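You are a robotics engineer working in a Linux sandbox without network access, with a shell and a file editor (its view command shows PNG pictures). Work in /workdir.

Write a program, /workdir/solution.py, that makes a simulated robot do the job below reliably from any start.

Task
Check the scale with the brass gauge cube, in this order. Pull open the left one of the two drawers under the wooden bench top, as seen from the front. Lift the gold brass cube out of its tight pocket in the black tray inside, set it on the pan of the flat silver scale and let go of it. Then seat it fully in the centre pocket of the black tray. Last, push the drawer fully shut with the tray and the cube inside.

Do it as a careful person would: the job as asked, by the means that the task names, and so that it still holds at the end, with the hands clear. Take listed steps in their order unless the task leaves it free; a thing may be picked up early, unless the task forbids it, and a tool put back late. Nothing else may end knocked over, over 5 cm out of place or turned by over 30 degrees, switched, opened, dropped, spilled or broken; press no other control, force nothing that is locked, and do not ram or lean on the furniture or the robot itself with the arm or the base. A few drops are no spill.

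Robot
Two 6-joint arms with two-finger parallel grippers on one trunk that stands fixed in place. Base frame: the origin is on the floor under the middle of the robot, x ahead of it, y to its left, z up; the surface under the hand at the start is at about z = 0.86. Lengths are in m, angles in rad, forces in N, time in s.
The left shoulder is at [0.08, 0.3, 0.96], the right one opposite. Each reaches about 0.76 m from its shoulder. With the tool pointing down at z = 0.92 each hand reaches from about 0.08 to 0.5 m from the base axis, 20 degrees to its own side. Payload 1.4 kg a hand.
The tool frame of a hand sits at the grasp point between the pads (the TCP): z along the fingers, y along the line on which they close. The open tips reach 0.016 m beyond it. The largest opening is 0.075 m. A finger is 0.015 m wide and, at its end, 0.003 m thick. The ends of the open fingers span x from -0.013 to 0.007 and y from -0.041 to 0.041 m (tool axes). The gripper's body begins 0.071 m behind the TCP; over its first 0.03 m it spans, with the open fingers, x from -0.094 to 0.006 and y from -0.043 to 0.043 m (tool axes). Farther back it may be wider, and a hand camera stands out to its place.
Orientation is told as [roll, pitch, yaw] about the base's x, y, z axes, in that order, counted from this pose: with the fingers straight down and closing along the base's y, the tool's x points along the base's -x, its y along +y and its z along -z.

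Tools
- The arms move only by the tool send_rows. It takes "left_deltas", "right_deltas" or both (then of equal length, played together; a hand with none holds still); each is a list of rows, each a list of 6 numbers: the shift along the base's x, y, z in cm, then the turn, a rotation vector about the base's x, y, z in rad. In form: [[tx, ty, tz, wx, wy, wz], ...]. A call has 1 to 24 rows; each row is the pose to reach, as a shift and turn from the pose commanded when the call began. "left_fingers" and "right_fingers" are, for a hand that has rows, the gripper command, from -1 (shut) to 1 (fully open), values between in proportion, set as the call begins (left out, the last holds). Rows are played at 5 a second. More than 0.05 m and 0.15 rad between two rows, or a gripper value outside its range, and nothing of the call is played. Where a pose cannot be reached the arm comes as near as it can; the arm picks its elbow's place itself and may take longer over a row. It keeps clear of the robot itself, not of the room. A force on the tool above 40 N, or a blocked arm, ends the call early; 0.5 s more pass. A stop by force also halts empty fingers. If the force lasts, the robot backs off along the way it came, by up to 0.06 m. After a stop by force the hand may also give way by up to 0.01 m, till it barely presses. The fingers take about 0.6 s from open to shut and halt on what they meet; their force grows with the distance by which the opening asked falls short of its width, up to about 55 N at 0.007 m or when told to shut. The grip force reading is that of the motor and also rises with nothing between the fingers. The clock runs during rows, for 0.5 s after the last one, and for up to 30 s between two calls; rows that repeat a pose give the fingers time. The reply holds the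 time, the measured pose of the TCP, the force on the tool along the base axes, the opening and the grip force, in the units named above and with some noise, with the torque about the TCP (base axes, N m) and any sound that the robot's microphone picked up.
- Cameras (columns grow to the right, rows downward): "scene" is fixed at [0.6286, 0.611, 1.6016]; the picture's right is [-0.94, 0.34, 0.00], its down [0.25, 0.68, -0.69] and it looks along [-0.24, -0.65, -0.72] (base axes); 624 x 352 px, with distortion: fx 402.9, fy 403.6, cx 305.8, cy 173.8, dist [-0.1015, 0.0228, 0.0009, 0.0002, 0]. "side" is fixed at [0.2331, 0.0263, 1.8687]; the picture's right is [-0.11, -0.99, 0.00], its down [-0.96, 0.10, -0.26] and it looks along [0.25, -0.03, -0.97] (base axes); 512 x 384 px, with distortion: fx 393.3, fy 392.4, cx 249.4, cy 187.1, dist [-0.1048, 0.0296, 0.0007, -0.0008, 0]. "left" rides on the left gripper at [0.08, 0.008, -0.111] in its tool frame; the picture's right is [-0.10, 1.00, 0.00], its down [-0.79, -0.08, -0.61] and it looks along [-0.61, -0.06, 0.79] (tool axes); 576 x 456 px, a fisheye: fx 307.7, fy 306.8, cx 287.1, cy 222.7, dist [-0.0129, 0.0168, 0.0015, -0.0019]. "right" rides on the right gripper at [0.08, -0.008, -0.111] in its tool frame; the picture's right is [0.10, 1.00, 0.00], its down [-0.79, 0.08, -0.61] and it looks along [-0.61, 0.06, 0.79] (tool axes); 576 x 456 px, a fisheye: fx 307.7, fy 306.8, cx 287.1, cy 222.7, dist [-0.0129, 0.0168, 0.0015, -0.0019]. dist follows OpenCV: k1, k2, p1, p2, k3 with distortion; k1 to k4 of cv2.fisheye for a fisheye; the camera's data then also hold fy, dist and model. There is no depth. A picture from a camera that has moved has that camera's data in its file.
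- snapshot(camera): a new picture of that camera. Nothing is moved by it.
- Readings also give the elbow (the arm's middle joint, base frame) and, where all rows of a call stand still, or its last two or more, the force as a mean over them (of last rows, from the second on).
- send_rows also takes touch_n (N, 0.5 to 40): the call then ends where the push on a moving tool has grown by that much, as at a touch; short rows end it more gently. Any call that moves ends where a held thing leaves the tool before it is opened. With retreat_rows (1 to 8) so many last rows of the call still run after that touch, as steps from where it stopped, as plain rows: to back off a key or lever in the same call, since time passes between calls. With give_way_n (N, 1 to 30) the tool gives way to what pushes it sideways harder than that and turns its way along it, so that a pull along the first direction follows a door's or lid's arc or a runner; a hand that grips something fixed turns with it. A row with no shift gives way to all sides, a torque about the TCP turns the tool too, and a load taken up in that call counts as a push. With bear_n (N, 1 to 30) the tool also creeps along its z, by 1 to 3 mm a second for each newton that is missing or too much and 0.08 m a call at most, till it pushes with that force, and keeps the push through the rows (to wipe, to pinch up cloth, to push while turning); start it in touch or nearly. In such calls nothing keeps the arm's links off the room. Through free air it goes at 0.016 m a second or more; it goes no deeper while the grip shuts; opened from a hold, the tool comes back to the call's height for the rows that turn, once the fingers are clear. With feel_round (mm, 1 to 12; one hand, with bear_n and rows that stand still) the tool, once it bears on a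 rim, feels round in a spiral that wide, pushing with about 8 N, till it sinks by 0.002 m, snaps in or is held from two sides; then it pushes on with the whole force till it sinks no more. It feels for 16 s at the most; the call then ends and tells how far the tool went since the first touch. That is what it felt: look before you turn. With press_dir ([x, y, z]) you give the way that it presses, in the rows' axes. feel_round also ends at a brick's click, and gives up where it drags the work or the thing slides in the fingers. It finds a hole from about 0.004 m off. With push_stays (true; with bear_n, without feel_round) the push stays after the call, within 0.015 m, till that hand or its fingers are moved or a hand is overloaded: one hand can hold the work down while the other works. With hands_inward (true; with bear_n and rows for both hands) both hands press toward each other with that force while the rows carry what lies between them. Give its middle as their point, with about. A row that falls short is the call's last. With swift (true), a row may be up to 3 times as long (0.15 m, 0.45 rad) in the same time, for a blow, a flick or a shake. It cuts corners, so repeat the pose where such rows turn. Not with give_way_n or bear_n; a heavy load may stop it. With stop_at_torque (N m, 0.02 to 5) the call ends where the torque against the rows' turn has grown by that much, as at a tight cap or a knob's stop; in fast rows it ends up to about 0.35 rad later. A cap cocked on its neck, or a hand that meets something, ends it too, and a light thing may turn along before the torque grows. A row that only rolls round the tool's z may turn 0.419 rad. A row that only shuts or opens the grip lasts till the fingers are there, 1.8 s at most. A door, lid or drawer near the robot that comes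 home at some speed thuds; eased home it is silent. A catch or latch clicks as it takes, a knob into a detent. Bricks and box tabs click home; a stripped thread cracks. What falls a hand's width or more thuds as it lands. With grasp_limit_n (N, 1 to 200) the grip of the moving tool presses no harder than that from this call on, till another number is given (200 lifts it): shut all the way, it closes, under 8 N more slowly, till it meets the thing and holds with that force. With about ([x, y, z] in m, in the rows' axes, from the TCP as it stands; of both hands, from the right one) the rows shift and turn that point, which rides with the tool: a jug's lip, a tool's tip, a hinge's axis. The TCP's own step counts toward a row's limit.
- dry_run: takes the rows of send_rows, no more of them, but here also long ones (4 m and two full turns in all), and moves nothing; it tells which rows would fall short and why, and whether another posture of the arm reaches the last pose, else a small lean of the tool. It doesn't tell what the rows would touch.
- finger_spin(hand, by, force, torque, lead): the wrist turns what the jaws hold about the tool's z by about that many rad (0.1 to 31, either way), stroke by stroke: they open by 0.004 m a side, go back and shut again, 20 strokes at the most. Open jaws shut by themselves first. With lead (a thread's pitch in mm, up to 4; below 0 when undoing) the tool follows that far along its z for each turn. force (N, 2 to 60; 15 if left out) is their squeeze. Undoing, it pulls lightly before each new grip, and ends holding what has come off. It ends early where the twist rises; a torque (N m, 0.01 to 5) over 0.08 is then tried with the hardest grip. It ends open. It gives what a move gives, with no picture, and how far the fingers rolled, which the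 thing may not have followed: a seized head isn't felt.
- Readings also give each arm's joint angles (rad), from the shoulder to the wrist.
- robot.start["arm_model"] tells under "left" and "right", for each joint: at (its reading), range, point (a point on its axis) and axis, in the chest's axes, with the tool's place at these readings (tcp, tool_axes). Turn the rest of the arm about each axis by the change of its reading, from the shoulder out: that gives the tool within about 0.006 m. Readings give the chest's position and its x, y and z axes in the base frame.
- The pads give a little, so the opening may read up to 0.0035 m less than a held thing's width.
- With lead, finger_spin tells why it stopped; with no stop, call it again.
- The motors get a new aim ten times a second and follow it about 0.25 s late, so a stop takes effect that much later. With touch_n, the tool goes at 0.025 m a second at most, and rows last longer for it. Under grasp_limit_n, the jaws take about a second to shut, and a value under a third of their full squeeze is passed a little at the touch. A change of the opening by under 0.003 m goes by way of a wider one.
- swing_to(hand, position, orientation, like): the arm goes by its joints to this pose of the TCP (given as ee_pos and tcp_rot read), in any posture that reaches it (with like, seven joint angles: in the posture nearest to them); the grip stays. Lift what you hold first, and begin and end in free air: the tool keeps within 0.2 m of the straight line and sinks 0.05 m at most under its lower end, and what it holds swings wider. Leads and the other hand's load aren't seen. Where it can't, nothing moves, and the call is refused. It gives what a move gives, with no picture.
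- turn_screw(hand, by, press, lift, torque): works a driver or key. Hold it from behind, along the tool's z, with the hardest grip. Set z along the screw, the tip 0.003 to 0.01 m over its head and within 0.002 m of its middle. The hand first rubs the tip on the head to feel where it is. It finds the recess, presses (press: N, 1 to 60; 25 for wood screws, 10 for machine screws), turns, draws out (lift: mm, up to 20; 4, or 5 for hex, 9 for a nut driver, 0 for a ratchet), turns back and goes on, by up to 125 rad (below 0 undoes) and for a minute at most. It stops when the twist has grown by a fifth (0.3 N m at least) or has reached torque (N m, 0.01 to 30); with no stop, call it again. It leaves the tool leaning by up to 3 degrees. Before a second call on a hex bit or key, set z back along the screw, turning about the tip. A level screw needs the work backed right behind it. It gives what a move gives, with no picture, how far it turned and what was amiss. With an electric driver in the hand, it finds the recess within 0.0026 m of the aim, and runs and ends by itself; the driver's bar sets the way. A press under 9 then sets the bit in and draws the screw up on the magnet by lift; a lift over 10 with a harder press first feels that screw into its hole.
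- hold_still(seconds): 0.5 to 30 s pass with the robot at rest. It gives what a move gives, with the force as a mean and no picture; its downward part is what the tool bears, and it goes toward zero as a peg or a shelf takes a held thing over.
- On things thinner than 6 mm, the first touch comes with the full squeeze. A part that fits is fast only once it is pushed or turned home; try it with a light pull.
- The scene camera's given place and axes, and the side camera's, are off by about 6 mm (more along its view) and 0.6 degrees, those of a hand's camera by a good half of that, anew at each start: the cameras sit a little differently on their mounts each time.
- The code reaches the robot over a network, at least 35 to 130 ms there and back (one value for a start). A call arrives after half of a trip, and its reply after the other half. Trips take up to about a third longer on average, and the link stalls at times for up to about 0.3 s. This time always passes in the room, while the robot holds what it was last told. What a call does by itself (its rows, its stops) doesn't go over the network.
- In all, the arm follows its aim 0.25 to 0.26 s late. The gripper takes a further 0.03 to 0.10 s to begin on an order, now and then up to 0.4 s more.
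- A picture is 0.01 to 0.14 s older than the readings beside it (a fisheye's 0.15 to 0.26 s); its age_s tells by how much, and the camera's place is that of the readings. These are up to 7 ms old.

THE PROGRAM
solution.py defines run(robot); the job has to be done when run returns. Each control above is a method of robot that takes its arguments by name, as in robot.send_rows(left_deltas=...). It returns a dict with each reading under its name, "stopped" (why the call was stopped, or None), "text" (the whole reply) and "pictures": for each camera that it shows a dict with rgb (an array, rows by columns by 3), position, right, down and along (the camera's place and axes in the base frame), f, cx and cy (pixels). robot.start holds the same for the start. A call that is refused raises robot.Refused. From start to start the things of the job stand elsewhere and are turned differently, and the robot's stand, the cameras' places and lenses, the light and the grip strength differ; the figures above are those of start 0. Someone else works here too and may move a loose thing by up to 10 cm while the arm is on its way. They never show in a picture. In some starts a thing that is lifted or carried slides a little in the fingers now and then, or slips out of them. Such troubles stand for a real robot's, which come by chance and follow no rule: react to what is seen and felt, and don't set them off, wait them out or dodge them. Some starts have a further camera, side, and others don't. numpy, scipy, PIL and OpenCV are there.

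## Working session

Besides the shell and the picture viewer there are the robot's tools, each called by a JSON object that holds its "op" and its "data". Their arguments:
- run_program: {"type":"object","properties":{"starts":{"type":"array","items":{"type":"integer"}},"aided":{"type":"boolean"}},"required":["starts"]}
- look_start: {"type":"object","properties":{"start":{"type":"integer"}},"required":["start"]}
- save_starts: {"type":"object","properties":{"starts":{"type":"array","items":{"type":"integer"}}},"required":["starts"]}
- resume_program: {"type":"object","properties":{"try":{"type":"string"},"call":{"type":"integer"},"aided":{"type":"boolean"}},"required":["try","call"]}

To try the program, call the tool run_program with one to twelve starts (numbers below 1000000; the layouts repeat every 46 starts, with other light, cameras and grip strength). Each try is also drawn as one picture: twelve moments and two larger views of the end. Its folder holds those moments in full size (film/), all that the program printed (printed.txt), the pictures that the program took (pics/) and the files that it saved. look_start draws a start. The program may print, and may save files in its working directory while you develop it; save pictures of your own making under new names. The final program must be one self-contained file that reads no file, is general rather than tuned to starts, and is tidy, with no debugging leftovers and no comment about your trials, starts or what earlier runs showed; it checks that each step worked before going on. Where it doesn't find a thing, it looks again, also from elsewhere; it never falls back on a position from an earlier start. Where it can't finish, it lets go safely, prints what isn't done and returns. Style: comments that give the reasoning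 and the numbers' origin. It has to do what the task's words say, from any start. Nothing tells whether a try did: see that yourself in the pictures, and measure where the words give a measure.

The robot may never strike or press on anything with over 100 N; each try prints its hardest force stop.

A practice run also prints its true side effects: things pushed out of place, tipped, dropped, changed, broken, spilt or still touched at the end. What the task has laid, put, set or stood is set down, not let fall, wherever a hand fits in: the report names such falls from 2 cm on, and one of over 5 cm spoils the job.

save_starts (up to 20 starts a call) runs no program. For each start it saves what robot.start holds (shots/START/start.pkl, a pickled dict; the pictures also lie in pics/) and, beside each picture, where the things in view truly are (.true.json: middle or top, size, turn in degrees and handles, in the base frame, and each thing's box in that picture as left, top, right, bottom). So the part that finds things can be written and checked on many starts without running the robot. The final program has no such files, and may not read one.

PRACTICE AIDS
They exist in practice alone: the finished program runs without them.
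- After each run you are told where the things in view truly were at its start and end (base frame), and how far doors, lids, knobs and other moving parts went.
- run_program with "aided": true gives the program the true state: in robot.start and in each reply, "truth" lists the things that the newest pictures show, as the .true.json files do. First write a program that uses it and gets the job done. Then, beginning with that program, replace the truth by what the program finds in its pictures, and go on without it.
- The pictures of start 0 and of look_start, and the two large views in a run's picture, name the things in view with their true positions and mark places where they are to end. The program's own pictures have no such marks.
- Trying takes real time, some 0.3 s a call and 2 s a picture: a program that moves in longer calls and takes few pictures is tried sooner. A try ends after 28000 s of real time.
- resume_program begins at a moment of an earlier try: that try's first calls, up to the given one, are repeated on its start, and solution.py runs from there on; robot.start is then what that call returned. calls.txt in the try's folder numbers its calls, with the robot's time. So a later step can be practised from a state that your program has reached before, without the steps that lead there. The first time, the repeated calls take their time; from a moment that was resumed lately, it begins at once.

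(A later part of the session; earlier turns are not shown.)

View /tmp/ov.png

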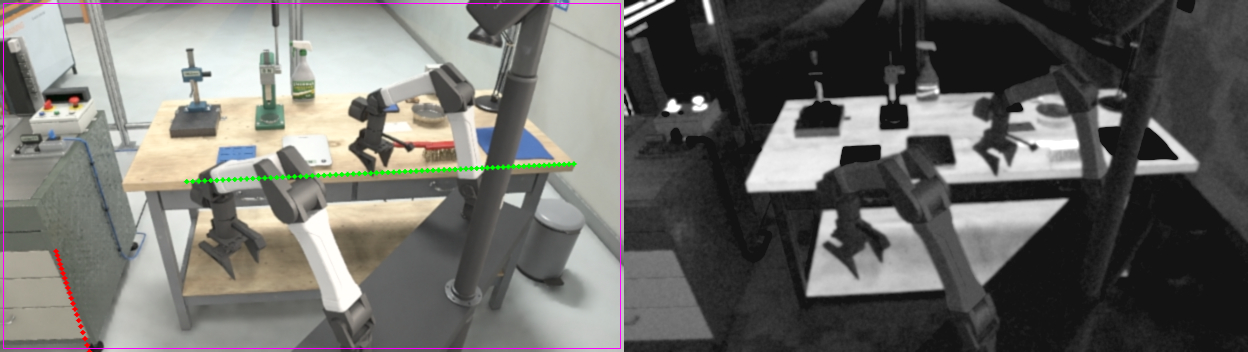

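{"op": "save_starts", "data": {"starts": [2024,2025,2026,2027,2028,2029,2030,2031,2032,2033,2034,2035,2036,2037,2038,2039,2040,2041,2042,2043]}}

```text
shots/2024: start.pkl, pics/000_scene.true.json, pics/000_right.true.json, pics/000_left.true.json, pics/000_side.true.json
shots/2025: start.pkl, pics/000_scene.true.json, pics/000_right.true.json, pics/000_left.true.json, pics/000_side.true.json
shots/2026: start.pkl, pics/000_scene.true.json, pics/000_right.true.json, pics/000_left.true.json, pics/000_side.true.json
shots/2027: start.pkl, pics/000_scene.true.json, pics/000_right.true.json, pics/000_left.true.json, pics/000_side.true.json
shots/2028: start.pkl, pics/000_scene.true.json, pics/000_right.true.json, pics/000_left.true.json, pics/000_side.true.json
shots/2029: start.pkl, pics/000_scene.true.json, pics/000_right.true.json, pics/000_left.true.json, pics/000_side.true.json
shots/2030: start.pkl, pics/000_scene.true.json, pics/000_right.true.json, pics/000_left.true.json, pics/000_side.true.json
shots/2031: start.pkl, pics/000_scene.true.json, pics/000_right.true.json, pics/000_left.true.json, pics/000_side.true.json
shots/2032: start.pkl, pics/000_scene.true.json, pics/000_right.true.json, pics/000_left.true.json, pics/000_side.true.json
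shots/2033: start.pkl, pics/000_scene.true.json, pics/000_right.true.json, pics/000_left.true.json, pics/000_side.true.json
shots/2034: start.pkl, pics/000_scene.true.json, pics/000_right.true.json, pics/000_left.true.json, pics/000_side.true.json
shots/2035: start.pkl, pics/000_scene.true.json, pics/000_right.true.json, pics/000_left.true.json, pics/000_side.true.json
shots/2036: start.pkl, pics/000_scene.true.json, pics/000_right.true.json, pics/000_left.true.json, pics/000_side.true.json
shots/2037: start.pkl, pics/000_scene.true.json, pics/000_right.true.json, pics/000_left.true.json, pics/000_side.true.json
shots/2038: start.pkl, pics/000_scene.true.json, pics/000_right.true.json, pics/000_left.true.json, pics/000_side.true.json
shots/2039: start.pkl, pics/000_scene.true.json, pics/000_right.true.json, pics/000_left.true.json, pics/000_side.true.json
shots/2040: start.pkl, pics/000_scene.true.json, pics/000_right.true.json, pics/000_left.true.json, pics/000_side.true.json
shots/2041: start.pkl, pics/000_scene.true.json, pics/000_right.true.json, pics/000_left.true.json, pics/000_side.true.json
shots/2042: start.pkl, pics/000_scene.true.json, pics/000_right.true.json, pics/000_left.true.json, pics/000_side.true.json
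shots/2043: start.pkl, pics/000_scene.true.json, pics/000_right.true.json, pics/000_left.true.json, pics/000_side.true.json
```

```bash
cd /workdir; ls shots | wc -l
```

```text
80
```

```bash
cd /workdir && md5sum solution.py && cat src/36_bench.py && cat /tmp/t_b.py /tmp/t_b2.py
```

```text
a1751f62f522edfd6052bb69cc5e32ec  solution.py


def register_roughly(view):
    """By the longest edge of wood that faces the robot, for a view told in the base frame.
    Gives the bench's frame, whose origin is not yet at the handle; or None."""
    tool = view.tool
    slab = edge((BENCH_EDGE, -0.7, 0.843), (BENCH_EDGE, 0.7, 0.843), (1, 0, 0.5), 0.25, 70)
    ahead = np.arange(0.25, 0.95, 0.01)[:, None] * FORWARD
    bench, score = slide_edges(view, view.wood, slab, ahead, np.arange(-80, 81, 2) * DEG,
                               0.02, ORIGIN.p)
    if score < 0.3:
        return None
    view.refer_to(bench)
    register_top(view, 0.2)
    return tool @ view.tool.inverse()


def register_left_end(view):
    """By the front of the top and that front's left end.  Tells whether they show."""
    view.refer_to(upright(view.eye * LEFTWARD))
    slab = edge((BENCH_EDGE, -0.6, SLAB_BOTTOM), (BENCH_EDGE, 0.6, SLAB_BOTTOM), UP, 0.08, 60)
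    bench, score = slide_edges(view, view.warmth, slab, 3 * SHIFTS * UP,
                               np.arange(-12, 12.1, 1) * DEG, 0.008)
    along = np.arange(-1, 1, 0.005)
    pixels = view.project(bench.place(along[:, None] * LEFTWARD + [BENCH_EDGE, 0, 0.845]))
    votes = np.sign(sample(view.warmth, pixels) - 0.08) * sample(view.free, pixels)
    end = np.argmax(np.cumsum(votes))  # the split with most wood on its right and least on its left
    view.refer_to(bench @ upright((0, along[end] - BENCH_LEFT_END, 0)))
    right, left = votes[max(end - 40, 0):end], votes[end + 1:end + 13]
    return score > 0.4 and right.sum() > 25 and left.sum() < -8


def front_edges(eye):
    """The long edges of the bench's front, seen from near the handle: the lower end of the
    dark grey, which the panel or the rail behind it makes, and both edges of the wood."""
    def slope(line):
        return (line[1] - eye[2]) / (line[0] - eye[0])

    lines = [min((PANEL_FRONT, PANEL_BOTTOM, -UP), (RAIL_FRONT, RAIL_BOTTOM, -UP), key=slope),
             (BENCH_EDGE, SLAB_BOTTOM, UP)]
    if eye[2] < BENCH_TOP:
        lines.append((BENCH_EDGE, BENCH_TOP, -UP))
    return np.vstack([edge((x, -0.2, z), (x, 0.2, z), rising, 0.6, 50) for x, z, rising in lines])


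def register_front(view):
    """By the edges of the shut drawer's front, from near by.  Tells whether they show."""
    bright = np.percentile(view.light, 80)
    image = view.wood + np.minimum(view.light, bright)
    not_grey = np.float32((view.light > bright - 0.3) | (view.warmth > 0.08))
    panel = np.array(list(itertools.product([PANEL_FRONT], np.linspace(-0.2, 0.2, 21),
                                            (0.7, 0.715, 0.73, 0.78))))

    def astray(points):
        """The share of the panel's points that miss the dark grey.  The shelf and the floor
        below have long edges too; this tells the panel from them."""
        return np.mean(sample(not_grey * view.free, view.project(points)), -1)

    shifts = np.array(list(itertools.product(np.arange(-0.05, 0.1, 0.004), [0],
                                             np.arange(-0.06, 0.061, 0.003))))
    shares = astray(panel + shifts[:, None])
    rough, _ = slide_edges(view, image, front_edges(view.eye), shifts[shares < shares.min() + 0.1],
                           np.arange(-6, 7, 3) * DEG, 0.003)
    middle = upright(HANDLE_HEIGHT * UP)

    def edges_from(eye):
        return front_edges(eye + middle.p) - np.r_[middle.p, np.zeros(8)]

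    fits = [fit_edges(view, image, edges_from, start @ middle, (0.02, 0.001, 0.02), 3 * DEG, 48)
            for start in (ORIGIN, rough)]
    pose, merit = max(((pose @ middle.inverse(), support - astray(pose.place(panel - middle.p)))
                       for pose, support in fits), key=lambda fit: fit[1])
    view.refer_to(pose)
    return merit > 0.35  # the wood's lower edge may not show if its underside is lit


def register_handle(view, span):
    """By the handle, looked for up to span along the front.  Tells whether it shows.
    The chrome's glints and dark streaks stand out from the plain panel around it."""
    busy = abs(view.light - cv2.GaussianBlur(view.light, (0, 0), 2))
    busy = cv2.GaussianBlur(np.minimum(busy, 0.1), (0, 0), 2)
    half = HANDLE_LENGTH / 2
    bow = np.vstack([np.linspace((0, -half, 0), (0, half, 0), 24),
                     *(np.linspace((0, y, 0), (PANEL_FRONT, y, 0), 6) for y in (-half, half))])
    beside = np.vstack([np.linspace((0, y + 0.015 * np.sign(y), 0), (0, 2 * y, 0), 12)
                        for y in (-half, half)])
    shifts = np.array(list(itertools.product([0], np.arange(-span, span, 0.003), SHIFTS[:, 0] / 2)))
    means = []
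    for points in (bow, beside):
        pixels = view.project(points + shifts[:, None] + HANDLE_HEIGHT * UP)
        free = sample(view.free, pixels)
        means.append(np.sum(sample(busy, pixels) * free, 1)
                     / np.maximum(free.sum(1), 0.8 * len(points)))
    best = np.argmax(means[0] - means[1])
    view.refer_to(upright(shifts[best]))
    return means[0][best] - means[1][best] > 0.02
exec(open('/workdir/tools/states.py').read())
src=open('/workdir/src/36_bench.py').read()
exec(src.replace('return score > 0.4 and right.sum() > 25 and left.sum() < -8','return round(score,2),right.sum(),left.sum()').replace('return means[0][best] - means[1][best] > 0.02','return means[0][best] - means[1][best]').replace('if score < 0.3:','print("rough",score)\n    if score < 0.3:'))
run='064_start1129'; B=make_job(1129%46,0.4,-200,0,0,130,-190).arms[0].bench
bench=register_roughly(View(cpic(run,1)[0])); print('true',B.p,B.yaw/DEG,'found',bench and (B.local(bench.p),bench.yaw/DEG))
ns=sorted(int(os.path.basename(f)[:3]) for f in glob.glob(f'/workdir/runs/{run}/pics/*left.png'))[1:5]; ims=[]
for n in ns:
    v=cview(run,n,0.075); t0=B.inverse()@v.tool; v.refer_to(bench)
    a=register_left_end(v); e=v.tool.p-t0.p; b=register_handle(v,0.12); print(n,a,e,b,v.tool.p-t0.p)
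    im=big(v,1,0.8); wire(im,v,ORIGIN,(0,-.064,.752),(.037,.064,.764),(0,0,255),1); wire(im,v,ORIGIN,*BENCH[0],(0,255,0),1); ims.append(im)
    if n==ns[0]: ims.append(np.dstack([np.uint8(np.clip(v.warmth*800+80,0,255))]*3))
cv2.imwrite('/tmp/ov.png',np.hstack(ims[:3]))
exec(open('/workdir/tools/states.py').read())
run='064_start1129'; B=make_job(1129%46,0.4,-200,0,0,130,-190).arms[0].bench
bench=register_roughly(View(cpic(run,1)[0])); v=View(cpic(run,1)[0]); print(v.eye)
slab = edge((BENCH_EDGE, -0.7, 0.843), (BENCH_EDGE, 0.7, 0.843), (1, 0, 0.5), 0.25, 70)
B0=B@upright(B.local([0,0,0])*LEFTWARD)
im=big(v,1,0.8); dots(im,v,bench.place(slab[:,:3]),(0,0,255),1,2); dots(im,v,B0.place(slab[:,:3]),(0,255,0),1,2)
print(slide_edges(v, v.wood, slab, np.arange(0.25, 0.95, 0.01)[:, None] * FORWARD, np.arange(-50, -40, 2) * DEG,0.02, ORIGIN.p)[1])
cv2.imwrite('/tmp/ov.png',np.hstack([im,np.dstack([np.uint8(np.clip((v.wood-3.1)*160,0,255))]*3)]))
```

```bash
cd /workdir && cat src/80_job.py && cat tools/lib.py tools/states.py tools/ed.py
```

```text
# ---------------------------------------------------------------------------
# The job
# ---------------------------------------------------------------------------

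LEAST_HELD_GAP = 0.018   # the pads give 0.0035 m; under this the cube is not between them
LEAST_EYE_HEIGHT = 0.03  # over a surface; from lower down it is seen too flat to measure on
LEAST_OPENING = 0.2      # of the drawer, for a hand to work between its front and the top


class Job:
    def __init__(self, robot):
        self.robot, self.room = robot, Room()
        self.arms = [Arm(robot, side, self.room) for side in SIGN]
        self.holder = None  # the arm that holds the cube
        self.held = None    # and the cube's pose in that tool's frame
        self.last_site = TRAY_TOP * UP  # where the cube was last seen or handled
        self.random = np.random.default_rng(0)
        self.missed = []    # arm and heading of the approaches that have failed in a row

    def persist(self, step, tries):
        """Run a step until it reports success, getting clear after each setback."""
        for _ in range(tries):
            try:
                if step():
                    return
                last = "it was not seen to have worked"
            except Trouble as trouble:
                last = trouble
                print(f"Setback: {trouble}.")
                self.get_clear()
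        raise Trouble(last)

    def get_clear(self):
        if self.holder is not None and self.holder.gap < LEAST_HELD_GAP:
            self.last_site, self.holder, self.missed = self.holder.tool.p, None, []
        self.room.cube = None
        for arm in self.arms:
            if not arm.parked and self.room.clearance(arm, arm.joints, arm.gap) < 0.03:
                if arm is not self.holder:
                    arm.grip(WORK_GAP)
                arm.withdraw(0.05)

    def let_go(self):
        """Put down what is held, right where it is, and fold the arms away."""
        arm = self.holder
        if arm is not None:
            arm.press(-UP, 3, 0.3)
            arm.grip(WORK_GAP, 6)
            self.holder = None
            arm.withdraw(0.08)
        for arm in self.arms:
            arm.park()

    # ----- Looking -----

    def look(self, arm):
        view = arm.look()
        if arm is self.holder:
            self.check_hold()
            self.follow_slip(view)
            view.hide((view.tool @ self.held).place(corners([-CUBE / 2] * 3, [CUBE / 2] * 3)), 4)
        return view

    def follow_slip(self, view):
        """Note where the cube now sits in the fingers.  Between the pads it can only pivot."""
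        cube = find_cube(view, view.tool @ self.held, 0.035, (DEG, 5 * DEG, DEG))
        if cube is not None:
            self.note_hold(view.tool, cube)

    def note_hold(self, tool, cube):
        held = tool.inverse() @ cube
        self.held = Pose(held.p, pointing(0, grip_tilt(held)).T)

    def check_hold(self):
        if self.holder.gap < LEAST_HELD_GAP:
            raise Trouble("the cube has slipped out of the fingers")

    def spot_cube(self, view, guess, span, lean, doubt, yaws=(0,)):
        """The pose of the standing cube, if it shows within span of guess.
        doubt is how well the view's height is known."""
        cube = find_cube(view, guess, span, lean, yaws)
        if cube is None:
            return None
        # Its range follows from its size and from the height it stands at: weigh the two.
        sight, error = unit(cube.p - view.eye), 0.02 * np.linalg.norm(cube.p - view.eye)
        above = cube.p[2] - CUBE / 2 - self.room.stand_near(guess.p).footing(cube.p)
        self.last_site = cube.p
        return cube.shifted(-sight * above * sight[2] / (sight[2] ** 2 + (doubt / error) ** 2))

    def spot_stand(self, arm, view, stand, guess, span):
        """The pose of the tray or the scale, if it shows within span of guess.  The readings
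        tell the hand's height to 0.02 m, so a fit that needs more than that is a false one."""
        seen = stand.find(view, guess, span)
        if seen is not None and abs(stand.top + seen.local(view.tool.p)[2] - arm.pose.p[2]) < 0.028:
            return seen
        return None

    def locate(self, arm, view, stand, seen):
        """Note where the tray or the scale was seen, measured from the bench's own edges."""
        from_tool = view.tool.inverse() @ seen
        register_level(view, seen, stand.top)
        register_top(view, 0.9)  # a part of that edge leaves shift and turn confused
        if stand is self.room.tray:
            register_walls(view, self.room.opening)
        stand.put(view.tool @ from_tool)
        arm.adopt(view.tool)
        apart = arm.bench.p - arm.other.bench.p  # up to 0.012 m of it may be that arm's own error
        arm.other.bench = arm.other.bench.shifted(apart - np.clip(apart, -0.012, 0.012))

    def face(self, target, range_, tilt, unlike=None):
        """Bring the better placed hand to a view of target; gives that arm."""
        (_, pose), arm = min(((vantage(arm, target, range_, tilt * DEG, unlike), arm)
                              for arm in ([self.holder] if self.holder else self.arms)),
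                             key=lambda offer: offer[0][0] + 0.3 * offer[1].parked)
        arm.other.park()
        arm.travel(arm.reading(pose), None if self.holder else FULL_GAP, self.holder is not None)
        return arm

    def survey(self, target, range_, tilt, again=True):
        """Look at target from some way off, for the tray or the scale and for the cube.
        Gives the view."""
        room, stand = self.room, self.room.stand_near(target)
        arm = self.face(target, range_, tilt)
        view, seen, bulk = self.look(arm), None, corners(*stand.boxes[0])
        if stand.lost:
            seen = self.spot_stand(arm, view, stand, upright([*target[:2], stand.top]), 0.22)
            if again and seen is not None and not view.covers(seen.place(bulk)):
                return self.survey(np.array([*seen.p[:2], stand.top]), range_, tilt, False)
        elif view.covers(stand.pose.place(bulk)):
            seen = self.spot_stand(arm, view, stand, stand.pose, 0.14)
        if seen is not None:
            self.locate(arm, view, stand, seen)
        if self.holder is None and room.cube is None:
            room.cube = self.spot_cube(view, upright([*target[:2], stand.foot + CUBE / 2]), 0.45,
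                                       (DEG, DEG, 15 * DEG), 0.02 if seen is None else 0.002,
                                       (0, 30, 60))
        return view

    def find_missing(self):
        """Look from one place after another until the tray, the scale and the cube are known."""
        room = self.room
        middle = (PANEL_BACK - room.opening) / 2 + 0.02
        lookouts = {  # x and y of the target, range, tilt
            room.tray: [(middle, -0.08, 0.38, 10), (middle, 0.15, 0.38, 25), (middle, -0.2, 0.3, 0),
                        (0.02, -0.1, 0.35, 45), (0.02, 0.15, 0.35, 45)],
            room.scale: [(0.13, -0.1, 0.33, 35), (0.13, 0.2, 0.42, 40), (0.13, -0.4, 0.42, 40)]}
        for stand, places in lookouts.items():
            if stand.pose is not None:  # first where it was last seen
                places.insert(0, (*stand.pose.p[:2], 0.3, places[0][3]))
            for x, y, range_, tilt in places:
                if stand.lost:
                    self.survey(np.array([x, y, stand.top]), range_, tilt)
            if stand.lost:
                raise Trouble(f"the {stand.name} does not show")
        # A lost cube is looked for ever further from where it was last, at spots not yet seen.
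        spots = room.open_spots()
        for _ in range(10):
            if room.cube or self.holder or not len(spots):
                break
            away = np.linalg.norm((spots - self.last_site) * [1, 1, 0.2], axis=1)
            target = spots[np.argmin(away)]
            view = self.survey(target, 0.33, 15 if target[2] < SLAB_BOTTOM else 35)
            seen = (room.in_sight(view.eye, spots) & (sample(view.free, view.project(spots)) > 0)
                    & (np.linalg.norm(spots - view.eye, axis=1) < 0.5) & (spots[:, 2] == target[2]))
            spots = spots[~seen & (np.linalg.norm(spots - target, axis=1) > 0.06)]
        if not (room.cube or self.holder):
            raise Trouble("the cube does not show")

    def take_bearings(self, arm, near, arrived=False):
        """Look, at work near this place, and set the arm's reckoning right by the tray or the
        scale.  Gives the view, and how well its height is known."""
        view, stand = self.look(arm), self.room.stand_near(near)
        away = np.linalg.norm(near - stand.pose.p)
        # Once the hand is low beside it, the tray is seen too flat and small to improve on that.
        if (view.eye[2] - stand.top < LEAST_EYE_HEIGHT or (away > 0.1 and not arrived)
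                or not (view.covers(stand.pose.p) and self.room.in_sight(view.eye, stand.pose.p))):
            return view, 0.005
        seen = self.spot_stand(arm, view, stand, stand.pose, 0.14 if arrived else 0)
        if seen is None:
            if arrived and away < 0.1:
                stand.lost = True
                raise Trouble(f"the {stand.name} is not where it was")
            return view, 0.01
        bench = squared(seen, stand.pose) @ stand.pose.inverse()
        drift = bench.local(view.tool.p) - view.tool.p
        if np.linalg.norm(drift[:2]) > 0.025 or abs(bench.yaw) > 8 * DEG:  # more than readings err
            self.locate(arm, view, stand, seen)
            raise Trouble(f"the {stand.name} has been moved")
        view.refer_to(bench)
        arm.adopt(view.tool)
        return view, 0.001 + 0.03 * away  # 2 degrees of lean

    # ----- The drawer -----

    def survey_bench(self):
        """Find the bench's front and, along it, the drawer next to its left end."""
        left = self.arms[0]
        bench = register_roughly(View(self.robot.snapshot(camera="scene")["pictures"]["scene"]))
        for arm in self.arms:
            if arm.pose.p[2] < 1:
                arm.line(arm.aim.shifted(0.12 * UP), step=0.04)
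        for swivel in np.array([0, 25, -25, -50]) * DEG:
            heading = swivel + (bench.yaw if bench else 0)
            lookout = Pose(np.array([0.3, 0.3, 1.08]), pointing(heading, 45 * DEG))
            left.travel(left.within_reach(lookout))
            view = left.look()
            view.refer_to(view.tool @ left.pose.inverse() @ (bench or ORIGIN))
            # The fixed camera knows the front's line better than a hand's does.
            front = bench or register_roughly(view)
            if front and register_left_end(view) and register_handle(view, 0.12):
                # The handle lies where the line of sight to it meets the front.
                reckoned = front.inverse() @ left.pose @ view.tool.inverse()
                eye, handle = reckoned.place([view.eye, HANDLE_HEIGHT * UP])
                along = eye[1] + (handle[1] - eye[1]) * eye[0] / (eye[0] - handle[0])
                for arm in self.arms:
                    arm.bench = front @ upright(along * LEFTWARD)
                return
        raise Trouble("the bench's left drawer does not show")

    def sight_handle(self, arm, span):
        """Set the arm's reckoning right by the drawer's front; gives the shift along that."""
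        view, was = arm.look(), arm.tool
        if not (register_front(view) and register_handle(view, span)):
            raise Trouble("the handle does not show")
        arm.adopt(view.tool)
        return was.p[1] - view.tool.p[1]

    def face_handle(self):
        """Bring the better placed hand in front of the handle; gives it and its way out."""
        for _ in range(4):
            (_, way), arm = max(((plan_pull(arm), arm) for arm in self.arms), key=lambda x: x[0][0])
            if not way:
                break
            arm.other.park()
            arm.travel(arm.reading(way[0].shifted(-0.1 * way[0].R[:, 2])), HANDLE_GAP)
            aside = self.sight_handle(arm, 0.15)
            other = arm.other.bench  # that arm has errors of its own, but needs the handle's place
            arm.other.bench = other @ upright(other.local(arm.bench.p) * LEFTWARD)
            if abs(aside) < 0.03:
                return arm, way
        raise Trouble("the handle is out of reach")

    def open_drawer(self):
        room = self.room
        if room.opening > 0.02:  # left ajar by an earlier pull; the handle is found with it shut
            self.shut_drawer()
        self.survey_bench()
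        arm, way = self.face_handle()
        inward, outward = way[0].R[:, 2], -arm.bench.R[:, 0]
        try:
            arm.settle(arm.reading(way[0].shifted(-0.05 * inward)), 0.004)
            self.sight_handle(arm, 0.012)
            arm.settle(arm.reading(way[0].shifted(-0.03 * inward)), 0.004)
            arm.settle(arm.reading(way[0]), 0.004, step=0.005)
            arm.grip(0, 8, grasp_limit_n=20)
            if not 0.007 < arm.gap < 0.02:  # the bar is 0.012 m thick
                raise Trouble("the fingers missed the handle")
            start = arm.pose.p
            arm.adopt(Pose(way[0].p, arm.tool.R))
            if arm.follow([arm.reading(pose) for pose in way[:2] + way[2:-2:2] + way[-2:]]):
                arm.haul(arm.pose.p + outward * (arm.tool.p[0] - way[-1].p[0]))
            # The soft wrist stretches, so the drawer trails the reading by about a centimetre.
            room.slide_to(max((arm.pose.p - start) @ outward - 0.01, 0))
            if arm.gap < 0.007 or room.opening < LEAST_OPENING:
                raise Trouble("the drawer did not come out with the hand")
        finally:
            arm.grip(0.035)
            arm.line(arm.aim.shifted(-0.05 * arm.aim.R[:, 2]))
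        return True

    def slide_drawer(self, to):
        """Move the open drawer by its rim."""
        room = self.room
        (cost, way), arm = min(((plan_slide(arm, to), arm) for arm in self.arms),
                               key=lambda x: x[0][0])
        if cost > OUT_OF_THE_QUESTION:
            raise Trouble("the drawer's rim is out of reach")
        arm.other.park()
        arm.travel(arm.reading(way[0]), FULL_GAP)
        try:
            arm.settle(arm.reading(way[1].shifted(-0.008 * UP)), 0.004)
            arm.grip(0, 8, grasp_limit_n=30)
            if not 0.002 < arm.gap < 0.025:  # the walls are 0.004 m thick, the panel 0.02 m
                raise Trouble("the fingers missed the drawer's rim")
            start, inward = arm.pose.p, arm.bench.R[:, 0]
            arm.haul(start + (room.opening - to) * inward)
            room.slide_to(room.opening + (start - arm.pose.p) @ inward)
        finally:
            arm.grip(FULL_GAP)
            arm.line(arm.aim.shifted(0.06 * UP))

    def shut_drawer(self):
        room = self.room
        for opening in room.opening * np.linspace(1, 0.5, 6):
            # Reckon with the drawer standing 0.015 m further out than is thought.
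            (cost, way), arm = min(((plan_push(arm, opening + 0.015), arm) for arm in self.arms),
< truncated lines 299-365 >
...ing != now)
        room.slide_to(now)
        best = min(costs, key=costs.get)
        if abs(best - now) > 0.012:
            self.slide_drawer(best)
            room.cube, room.tray.lost = None, True
            self.find_missing()

    def pick(self, weighed):
        room = self.room
        cost, arm, aim, tilt = self.best_grip(weighed)
        if cost > 12:
            self.make_room(weighed)
            cost, arm, aim, tilt = self.best_grip(weighed)
        if cost > OUT_OF_THE_QUESTION:
            raise Trouble("no grip on the cube is within reach")
        self.missed.append((arm, aim.yaw))
        cube, room.cube = squared(room.cube, aim), None
        goal = Pose(*gripping(aim.p, aim.yaw, tilt))
        shift, skew, planned = aim.p - cube.p, wrapped(aim.yaw - cube.yaw), cube.yaw
        arm.other.park()
        arm.travel(arm.reading(goal.shifted(STAND_OFF * backing(goal.R))), WORK_GAP)
        for count, back in enumerate((0.06, 0.025, 0, 0, 0)):
            view, doubt = self.take_bearings(arm, cube.p, count == 0)
            # Where part of the cube may be hidden, the bearings alone lead to it.
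            foot = cube.p + corners((-0.02, -0.02, -CUBE / 2), (0.02, 0.02, -CUBE / 2))
            if view.eye[2] > foot[0, 2] + LEAST_EYE_HEIGHT and room.in_sight(view.eye, foot).all():
                # Flat views tell the cube's turn badly; only steeper ones may change the heading.
                steep = tilt < 38 * DEG
                lean = np.array([1, 1, 12 if steep else 4]) * DEG
                seen = self.spot_cube(view, cube, 0.05, lean, doubt)
                if seen is not None:
                    cube = upright(seen.p, seen.yaw if steep else planned)
                elif back:  # at the last, from low down, another cube may hide it
                    raise Trouble("the cube is not where it was")
                if abs(wrapped(cube.yaw - planned)) > 20 * DEG:
                    raise Trouble("the cube has been turned")
            goal = Pose(*gripping(cube.p + shift, cube.yaw + skew, tilt))
            goal = arm.reading(goal.shifted(back * backing(goal.R)))
            if not back and np.linalg.norm((goal.p - arm.pose.p) / [0.0055, 0.0055, 0.004]) < 1:
                break
            if (not arm.settle(goal, 0.003 + back / 10)
                    or (not back and arm.pose.p[2] - goal.p[2] > CUBE / 2)):
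                raise Trouble("the hand was stopped on its way to the cube")
        arm.grip(0, 8, grasp_limit_n=40)
        if not LEAST_HELD_GAP < arm.gap < CUBE + 0.003:
            raise Trouble("the fingers did not close squarely on the cube")
        if arm.pose.p[2] - goal.p[2] > (CUBE - TIP_RISE) / 2:  # a stuck joint may give late
            raise Trouble("the fingers have only the top of the cube")
        self.holder, self.missed = arm, []
        self.note_hold(arm.tool, upright(cube.p, cube.yaw + skew))
        arm.lift(0.008)  # out of its pocket, if it is in one
        arm.nudge(arm.pose.shifted(0.02 * UP))
        self.check_hold()
        arm.withdraw(0.045)
        self.look(arm)

    def land(self, cube, exact=False):
        """Bring the held cube to this pose by eye, looking from ever nearer, until it bears.
        Only for an exact slant does the tool make up for the cube's pivoting in the fingers."""
        arm, planned = self.holder, (cube @ self.held.inverse()).R

        def carrying(offset):
            R = (cube @ self.held.inverse()).R if exact else planned
            return arm.reading(Pose(cube.p + offset - R @ self.held.p, R))

        arm.travel(carrying(STAND_OFF * backing(planned)), loaded=True)
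        for count, offset in enumerate((0.05 * backing(planned), 0.025 * UP, 0.01 * UP)):
            self.take_bearings(arm, cube.p, count == 0)
            goal = carrying(offset)
            if not arm.settle(goal, 0.003 if count else 0.006):
                self.check_hold()
                raise Trouble("the hand was stopped on its way with the cube")
            if np.linalg.norm((goal.p - arm.pose.p)[:2]) > 0.015:  # friction leaves 0.005 m
                raise Trouble("the cube's place has turned out to be beyond reach")
        arm.press(-UP, 4)

    def release(self, place):
        """Let go of the cube at this place, back off, and see how it stands."""
        self.check_hold()
        arm, self.holder, self.missed = self.holder, None, []
        self.last_site = place.p
        arm.grip(WORK_GAP, 6)
        arm.lift(0.01)  # the fingertips may have sunk onto the surface, and must not drag it
        arm.withdraw(0.09)
        view, doubt = self.take_bearings(arm, place.p)
        self.room.cube = self.spot_cube(view, place, 0.04, (DEG, DEG, 4 * DEG), doubt)

    def seat(self, place, slant):
        """Bring the held cube into the pocket.  Its play, 0.0015 m, is less than the arm can
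        be steered to.  So one corner of the cube goes in first, and slides into a corner of
        the pocket; let go there, it rocks flat.  Gives the place, which the loose tray takes
        along as it gives way."""
        arm, tray = self.holder, self.room.tray
        tools = [tipped(place, slant, side) @ self.held.inverse() for side in (1, -1)]
        side = (1, -1)[np.argmin(strain(arm, *map(np.array, zip(*tools)), WORK_GAP))]
        signs = np.array([-np.sign(slant), side, 0])
        # The corner comes down 0.008 m from the pocket's walls, so that it cannot miss.
        self.land(tipped(place, slant, side).shifted(-0.0065 * place.R @ signs), exact=True)
        arm.line(arm.aim.shifted(0.004 * UP))  # the lighter it bears, the less it drags the tray
        for _ in range(6):
            before = arm.bench
            _, doubt = self.take_bearings(arm, place.p)
            # Here a drift of the bearings is the tray's own.
            drift = before.local(arm.bench.p) * [1, 1, 0]
            arm.bench = arm.bench.shifted(-before.R @ drift)
            tray.pose, place = tray.pose.shifted(drift), place.shifted(drift)
            corner = place.local((arm.tool @ self.held).place(CUBE / 2 * (signs - UP)))
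            if corner[2] + CUBE / 2 - doubt > POCKET_DEPTH / 2:
                raise Trouble("the cube's corner is not in the pocket")
            # Once it meets one wall, a slanting push would only drag the tray along.
            gaps = (POCKET_SIDE / 2 + doubt - corner * signs) * abs(signs)
            if gaps.max() < 0.0035:
                break
            arm.shove(arm.bench.R @ place.R * signs, gaps * (gaps > 0.003))
        return place

    def on_pan(self):
        cube = self.room.scale.pose.local(self.room.cube.p)
        return np.all(abs(cube - PAN_MIDDLE)[:2] < PAN_SIZE / 2 - CUBE / 2) and cube[2] > 0

    def in_pocket(self):
        """Whether the cube is seen, from two sides, to sit flat in the centre pocket."""
        place = pocket(self.room.tray.pose)
        if np.linalg.norm(self.room.cube.p - place.p) > POCKET_PITCH / 2:
            return False
        # Glints may mislead from some sides, so no two inspections use the same ones.
        views, heading = [], self.random.uniform(0, np.pi)
        for _ in range(2):
            view, doubt = self.take_bearings(self.face(place.p, 0.2, 30, heading), place.p, True)
            if doubt >= 0.005:
                raise Trouble("the centre pocket does not show")
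            views.append(view)
            heading = np.arctan2(*(place.p - view.eye)[1::-1])
        return is_seated(views, place)

    def set_down(self, weighed):
        """Set the held cube down at the best next site."""
        room, arm = self.room, self.holder
        onward = destinations(room, weighed)
        costs = [sites.setting(self.arms.index(arm), grip_tilt(self.held))
                 + self.shunning(arm, sites) for sites in onward]
        choice = np.argmin([cost.min() for cost in costs])
        sites, (site, face, tilt) = onward[choice], cheapest(costs[choice])
        if costs[choice].min() > OUT_OF_THE_QUESTION:
            raise Trouble("no place to set the cube down is within reach")
        place = upright(sites.cubes[site].p, sites.headings[site, face])
        slant = TILTS[tilt] - grip_tilt(self.held)
        self.missed.append((arm, place.yaw))
        if sites.exact:
            place = self.seat(place, slant)
        else:
            self.land(tipped(place, slant))
        self.release(place)

    def move_cube(self, weighed):
        """Take the cube one leg on, to the pan or, once it is weighed, to the centre pocket.
        Tells whether it is seen to stand there, with the hand clear."""
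        self.find_missing()
        if self.holder is None:
            if weighed and self.in_pocket():
                return True
            self.pick(weighed)
        self.set_down(weighed)
        self.find_missing()
        return not weighed and self.on_pan()
import sys,glob,pickle; sys.path.insert(0,'/workdir/tools')
exec(''.join(open(f).read() for f in sorted(glob.glob('/workdir/src/[0-9][0-9]_*.py'))))
from mont import mont
np.set_printoptions(precision=4,suppress=True,linewidth=200)
def load(run): return pickle.load(open(f'/workdir/runs/{run}/log.pkl','rb'))
def pics(run): return [(t,s,p,R,list(r['pictures'].values())[0],r) for t,s,p,R,r in load(run) if r.get('pictures')]
def big(v,k=2,gamma=0.6,mask=True):
    im=cv2.resize(v.rgb[...,::-1],None,fx=k,fy=k,interpolation=cv2.INTER_CUBIC); im=(np.clip(im/255.,0,1)**gamma*255).astype('uint8').copy()
    if mask:
        m=cv2.resize(v.free,None,fx=k,fy=k,interpolation=cv2.INTER_NEAREST).astype('uint8'); cv2.drawContours(im,cv2.findContours(m,cv2.RETR_LIST,cv2.CHAIN_APPROX_NONE)[0],-1,(255,0,255),1)
    return im
def dots(im,v,P,col=(0,255,0),k=2,r=1):
    for p in v.project(P).reshape(-1,2):
        if p[0]>-900: cv2.circle(im,tuple(((p*k+(k-1)/2)*16).astype(int)),int(r*16),col,-1,cv2.LINE_AA,4)
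def wire(im,v,pose,lo,hi,col=(0,255,0),k=2):
    C=corners(lo,hi)
    for i in range(8):
        for j in range(i):
            if bin(i^j).count('1')==1:
                uv=v.project(pose.place(np.linspace(C[i],C[j],40)))
                for p,q in zip(uv,uv[1:]):
                    if p[0]>-900 and q[0]>-900: cv2.line(im,tuple(((p*k+(k-1)/2)*16).astype(int)),tuple(((q*k+(k-1)/2)*16).astype(int)),col,1,cv2.LINE_AA,4)
def T(r): return {x['name']:x for x in r['truth']}
def unplain(x):
    if isinstance(x,(tuple,list)):
        if len(x)==3 and isinstance(x[0],str) and x[0]=='Pose': return Pose(x[1],x[2])
        return [unplain(y) for y in x]
    return x
def fits(run): return unplain(pickle.load(open(f'/workdir/runs/{run}/fits.pkl','rb')))
def snaps(run):
    out={}; L=load(run); s0=L[0][4]
    if 'left' not in s0.get('pictures',{}): s0=dict(L[1][4]); s0['pictures']={**L[2][4]['pictures'],**L[3][4]['pictures']}
    mount={sd:Arm.camera_pose(s0['pictures'][sd]).inverse()@Pose(np.array(s0[sd+'_ee_pos']),Rotation.from_euler('xyz',s0[sd+'_tcp_rot']).as_matrix()@TOOL_DOWN) for sd in SIGN}
    for t,sd,n,last,r in L:
        if t!='start' and r.get('pictures'):
            if sd in SIGN:
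                tool=Arm.camera_pose(r['pictures'][sd])@mount[sd]
                out[n]=(t,lambda r=r,sd=sd,tool=tool,last=last: View(r['pictures'][sd],tool,last[sd+'_finger_gap']),r)
            else: out[n]=(t,lambda r=r,sd=sd: View(r['pictures'][sd]),r)
    return out
def refer(v,tool): v.refer_to(v.tool@tool.inverse())
def overlay(run,n,k=2,crop=None,gamma=.7,S=None):
    S=S or snaps(run); v=S[n][1](); im=big(v,k,gamma); c=None
    for m,name,a,r,t0,t1 in fits(run):
        if m!=n or r is None: continue
        refer(v,t1)
        if name=='find_tray':
            wire(im,v,r,(-.068,-.068,-.011),(.068,.068,0),(0,255,0),k); wire(im,v,r,(-.014,-.014,0),(.014,.014,0),(0,255,255),k)
        if name=='find_scale': wire(im,v,r,(-.11,-.085,0),(.11,.085,0),(0,255,0),k)
        if name=='find_cube': wire(im,v,r,[-CUBE/2]*3,[CUBE/2]*3,(255,0,0),k); c=v.project(r.p)
        if name=='register_front': dots(im,v,front_edges(v.eye)[:,:3],(0,255,0),k)
        if name=='register_handle': wire(im,v,ORIGIN,(0,-.064,.752),(.037,.064,.764),(0,0,255),k)
        if name=='register_drawer_':
            for lo,hi in DRAWER: wire(im,v,upright(-r*FORWARD),lo,hi,(0,160,255),k)
        if name in('register_top','register_left_end'): wire(im,v,ORIGIN,*BENCH[0],(0,0,255),k)
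    if crop:
        c=np.clip(c if c is not None else (288,200),crop,(576-crop,456-crop)).astype(int)*k; im=im[c[1]-crop*k:c[1]+crop*k,c[0]-crop*k:c[0]+crop*k].copy()
    cv2.putText(im,f'{run[4:]} #{n}',(4,20),0,.7,(0,255,255),2)
    return im
import json
def cpic(run,n):
    f=glob.glob(f'/workdir/runs/{run}/pics/{n:03d}_*.png')[0]; d=json.load(open(f[:-3]+'json')); d['rgb']=cv2.imread(f)[...,::-1].copy(); return d,f.split('_')[-1][:-4]
def cview(run,n,gap=0.025):
    d,sd=cpic(run,n); s=1 if sd=='left' else -1
    M=np.array([[-0.10*s,1,0],[-0.79,-0.08*s,-0.61],[-0.61,-0.06*s,0.79]])
    mount=Pose(np.array([0.08,0.008*s,-0.111]),turn(turn_vector(M.T))).inverse()
    return View(d,Arm.camera_pose(d)@mount,gap)
# states (bench, opening, tray, scale) gathered from dev logs
import re,glob,pickle,os
exec(open('/workdir/tools/lib.py').read())
def states(pattern='runs/0[34]*'):
    out=[]
    for d in sorted(glob.glob('/workdir/'+pattern)):
        if not os.path.exists(d+'/log.txt'): continue
        st=int(d.split('start')[-1].split('_')[0]); last=None
        for l in open(d+'/log.txt'):
            m=re.match(r'\s+survey opening ([\d.]+) true \S+ tray \(array\(\[\s*([-\d.]+)\s*,\s*([-\d.]+)\s*\]\), ([-\d]+)\) scale \[\s*([-\d.]+)\s+([-\d.]+)\s*\]',l)
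            if m: last=tuple(map(float,m.groups()))
        if last: out.append((os.path.basename(d),st%46,last))
    return out
class Fake:
    Refused=Exception
    def __init__(s,start): s.start=start
_S={}
def make_job(layout,opening,tx,ty,tyaw,sx,sy):
    if layout not in _S:
        s=pickle.load(open(f'/workdir/shots/{layout}/start.pkl','rb'))
        tr=json.load(open(glob.glob(f'/workdir/shots/{layout}/pics/*scene.true.json')[0]))
        _S[layout]=(s,tr)
    s,tr=_S[layout]
    tr=tr if isinstance(tr,list) else tr.get('things',tr)
    d=[x for x in tr if x['name']=='left inspection bench drawer'][0]
    h=np.array(d['handles'][0] if not isinstance(d['handles'][0],dict) else d['handles'][0]['centre'],float); a=np.array(d['axis'],float)
    job=Job(Fake(s)); B=upright([h[0],h[1],0],np.arctan2(-a[1],-a[0]))
    for arm in job.arms: arm.bench=B; arm.aim=arm.pose=arm.rest
    job.room.opening=opening; job.room.tray.put(upright([tx/1000,ty/1000,0],tyaw*DEG)); job.room.scale.put(upright([sx/1000,sy/1000,0],0))
    return job
def sub(p,a,b):
    p='/workdir/src/'+p; s=open(p).read(); assert a in s,(p,a); open(p,'w').write(s.replace(a,b))
def cut(p,a,b,new):
    p='/workdir/src/'+p; s=open(p).read(); i=s.index(a); j=s.index(b,i) if b else len(s); open(p,'w').write(s[:i]+new+s[j:])
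```

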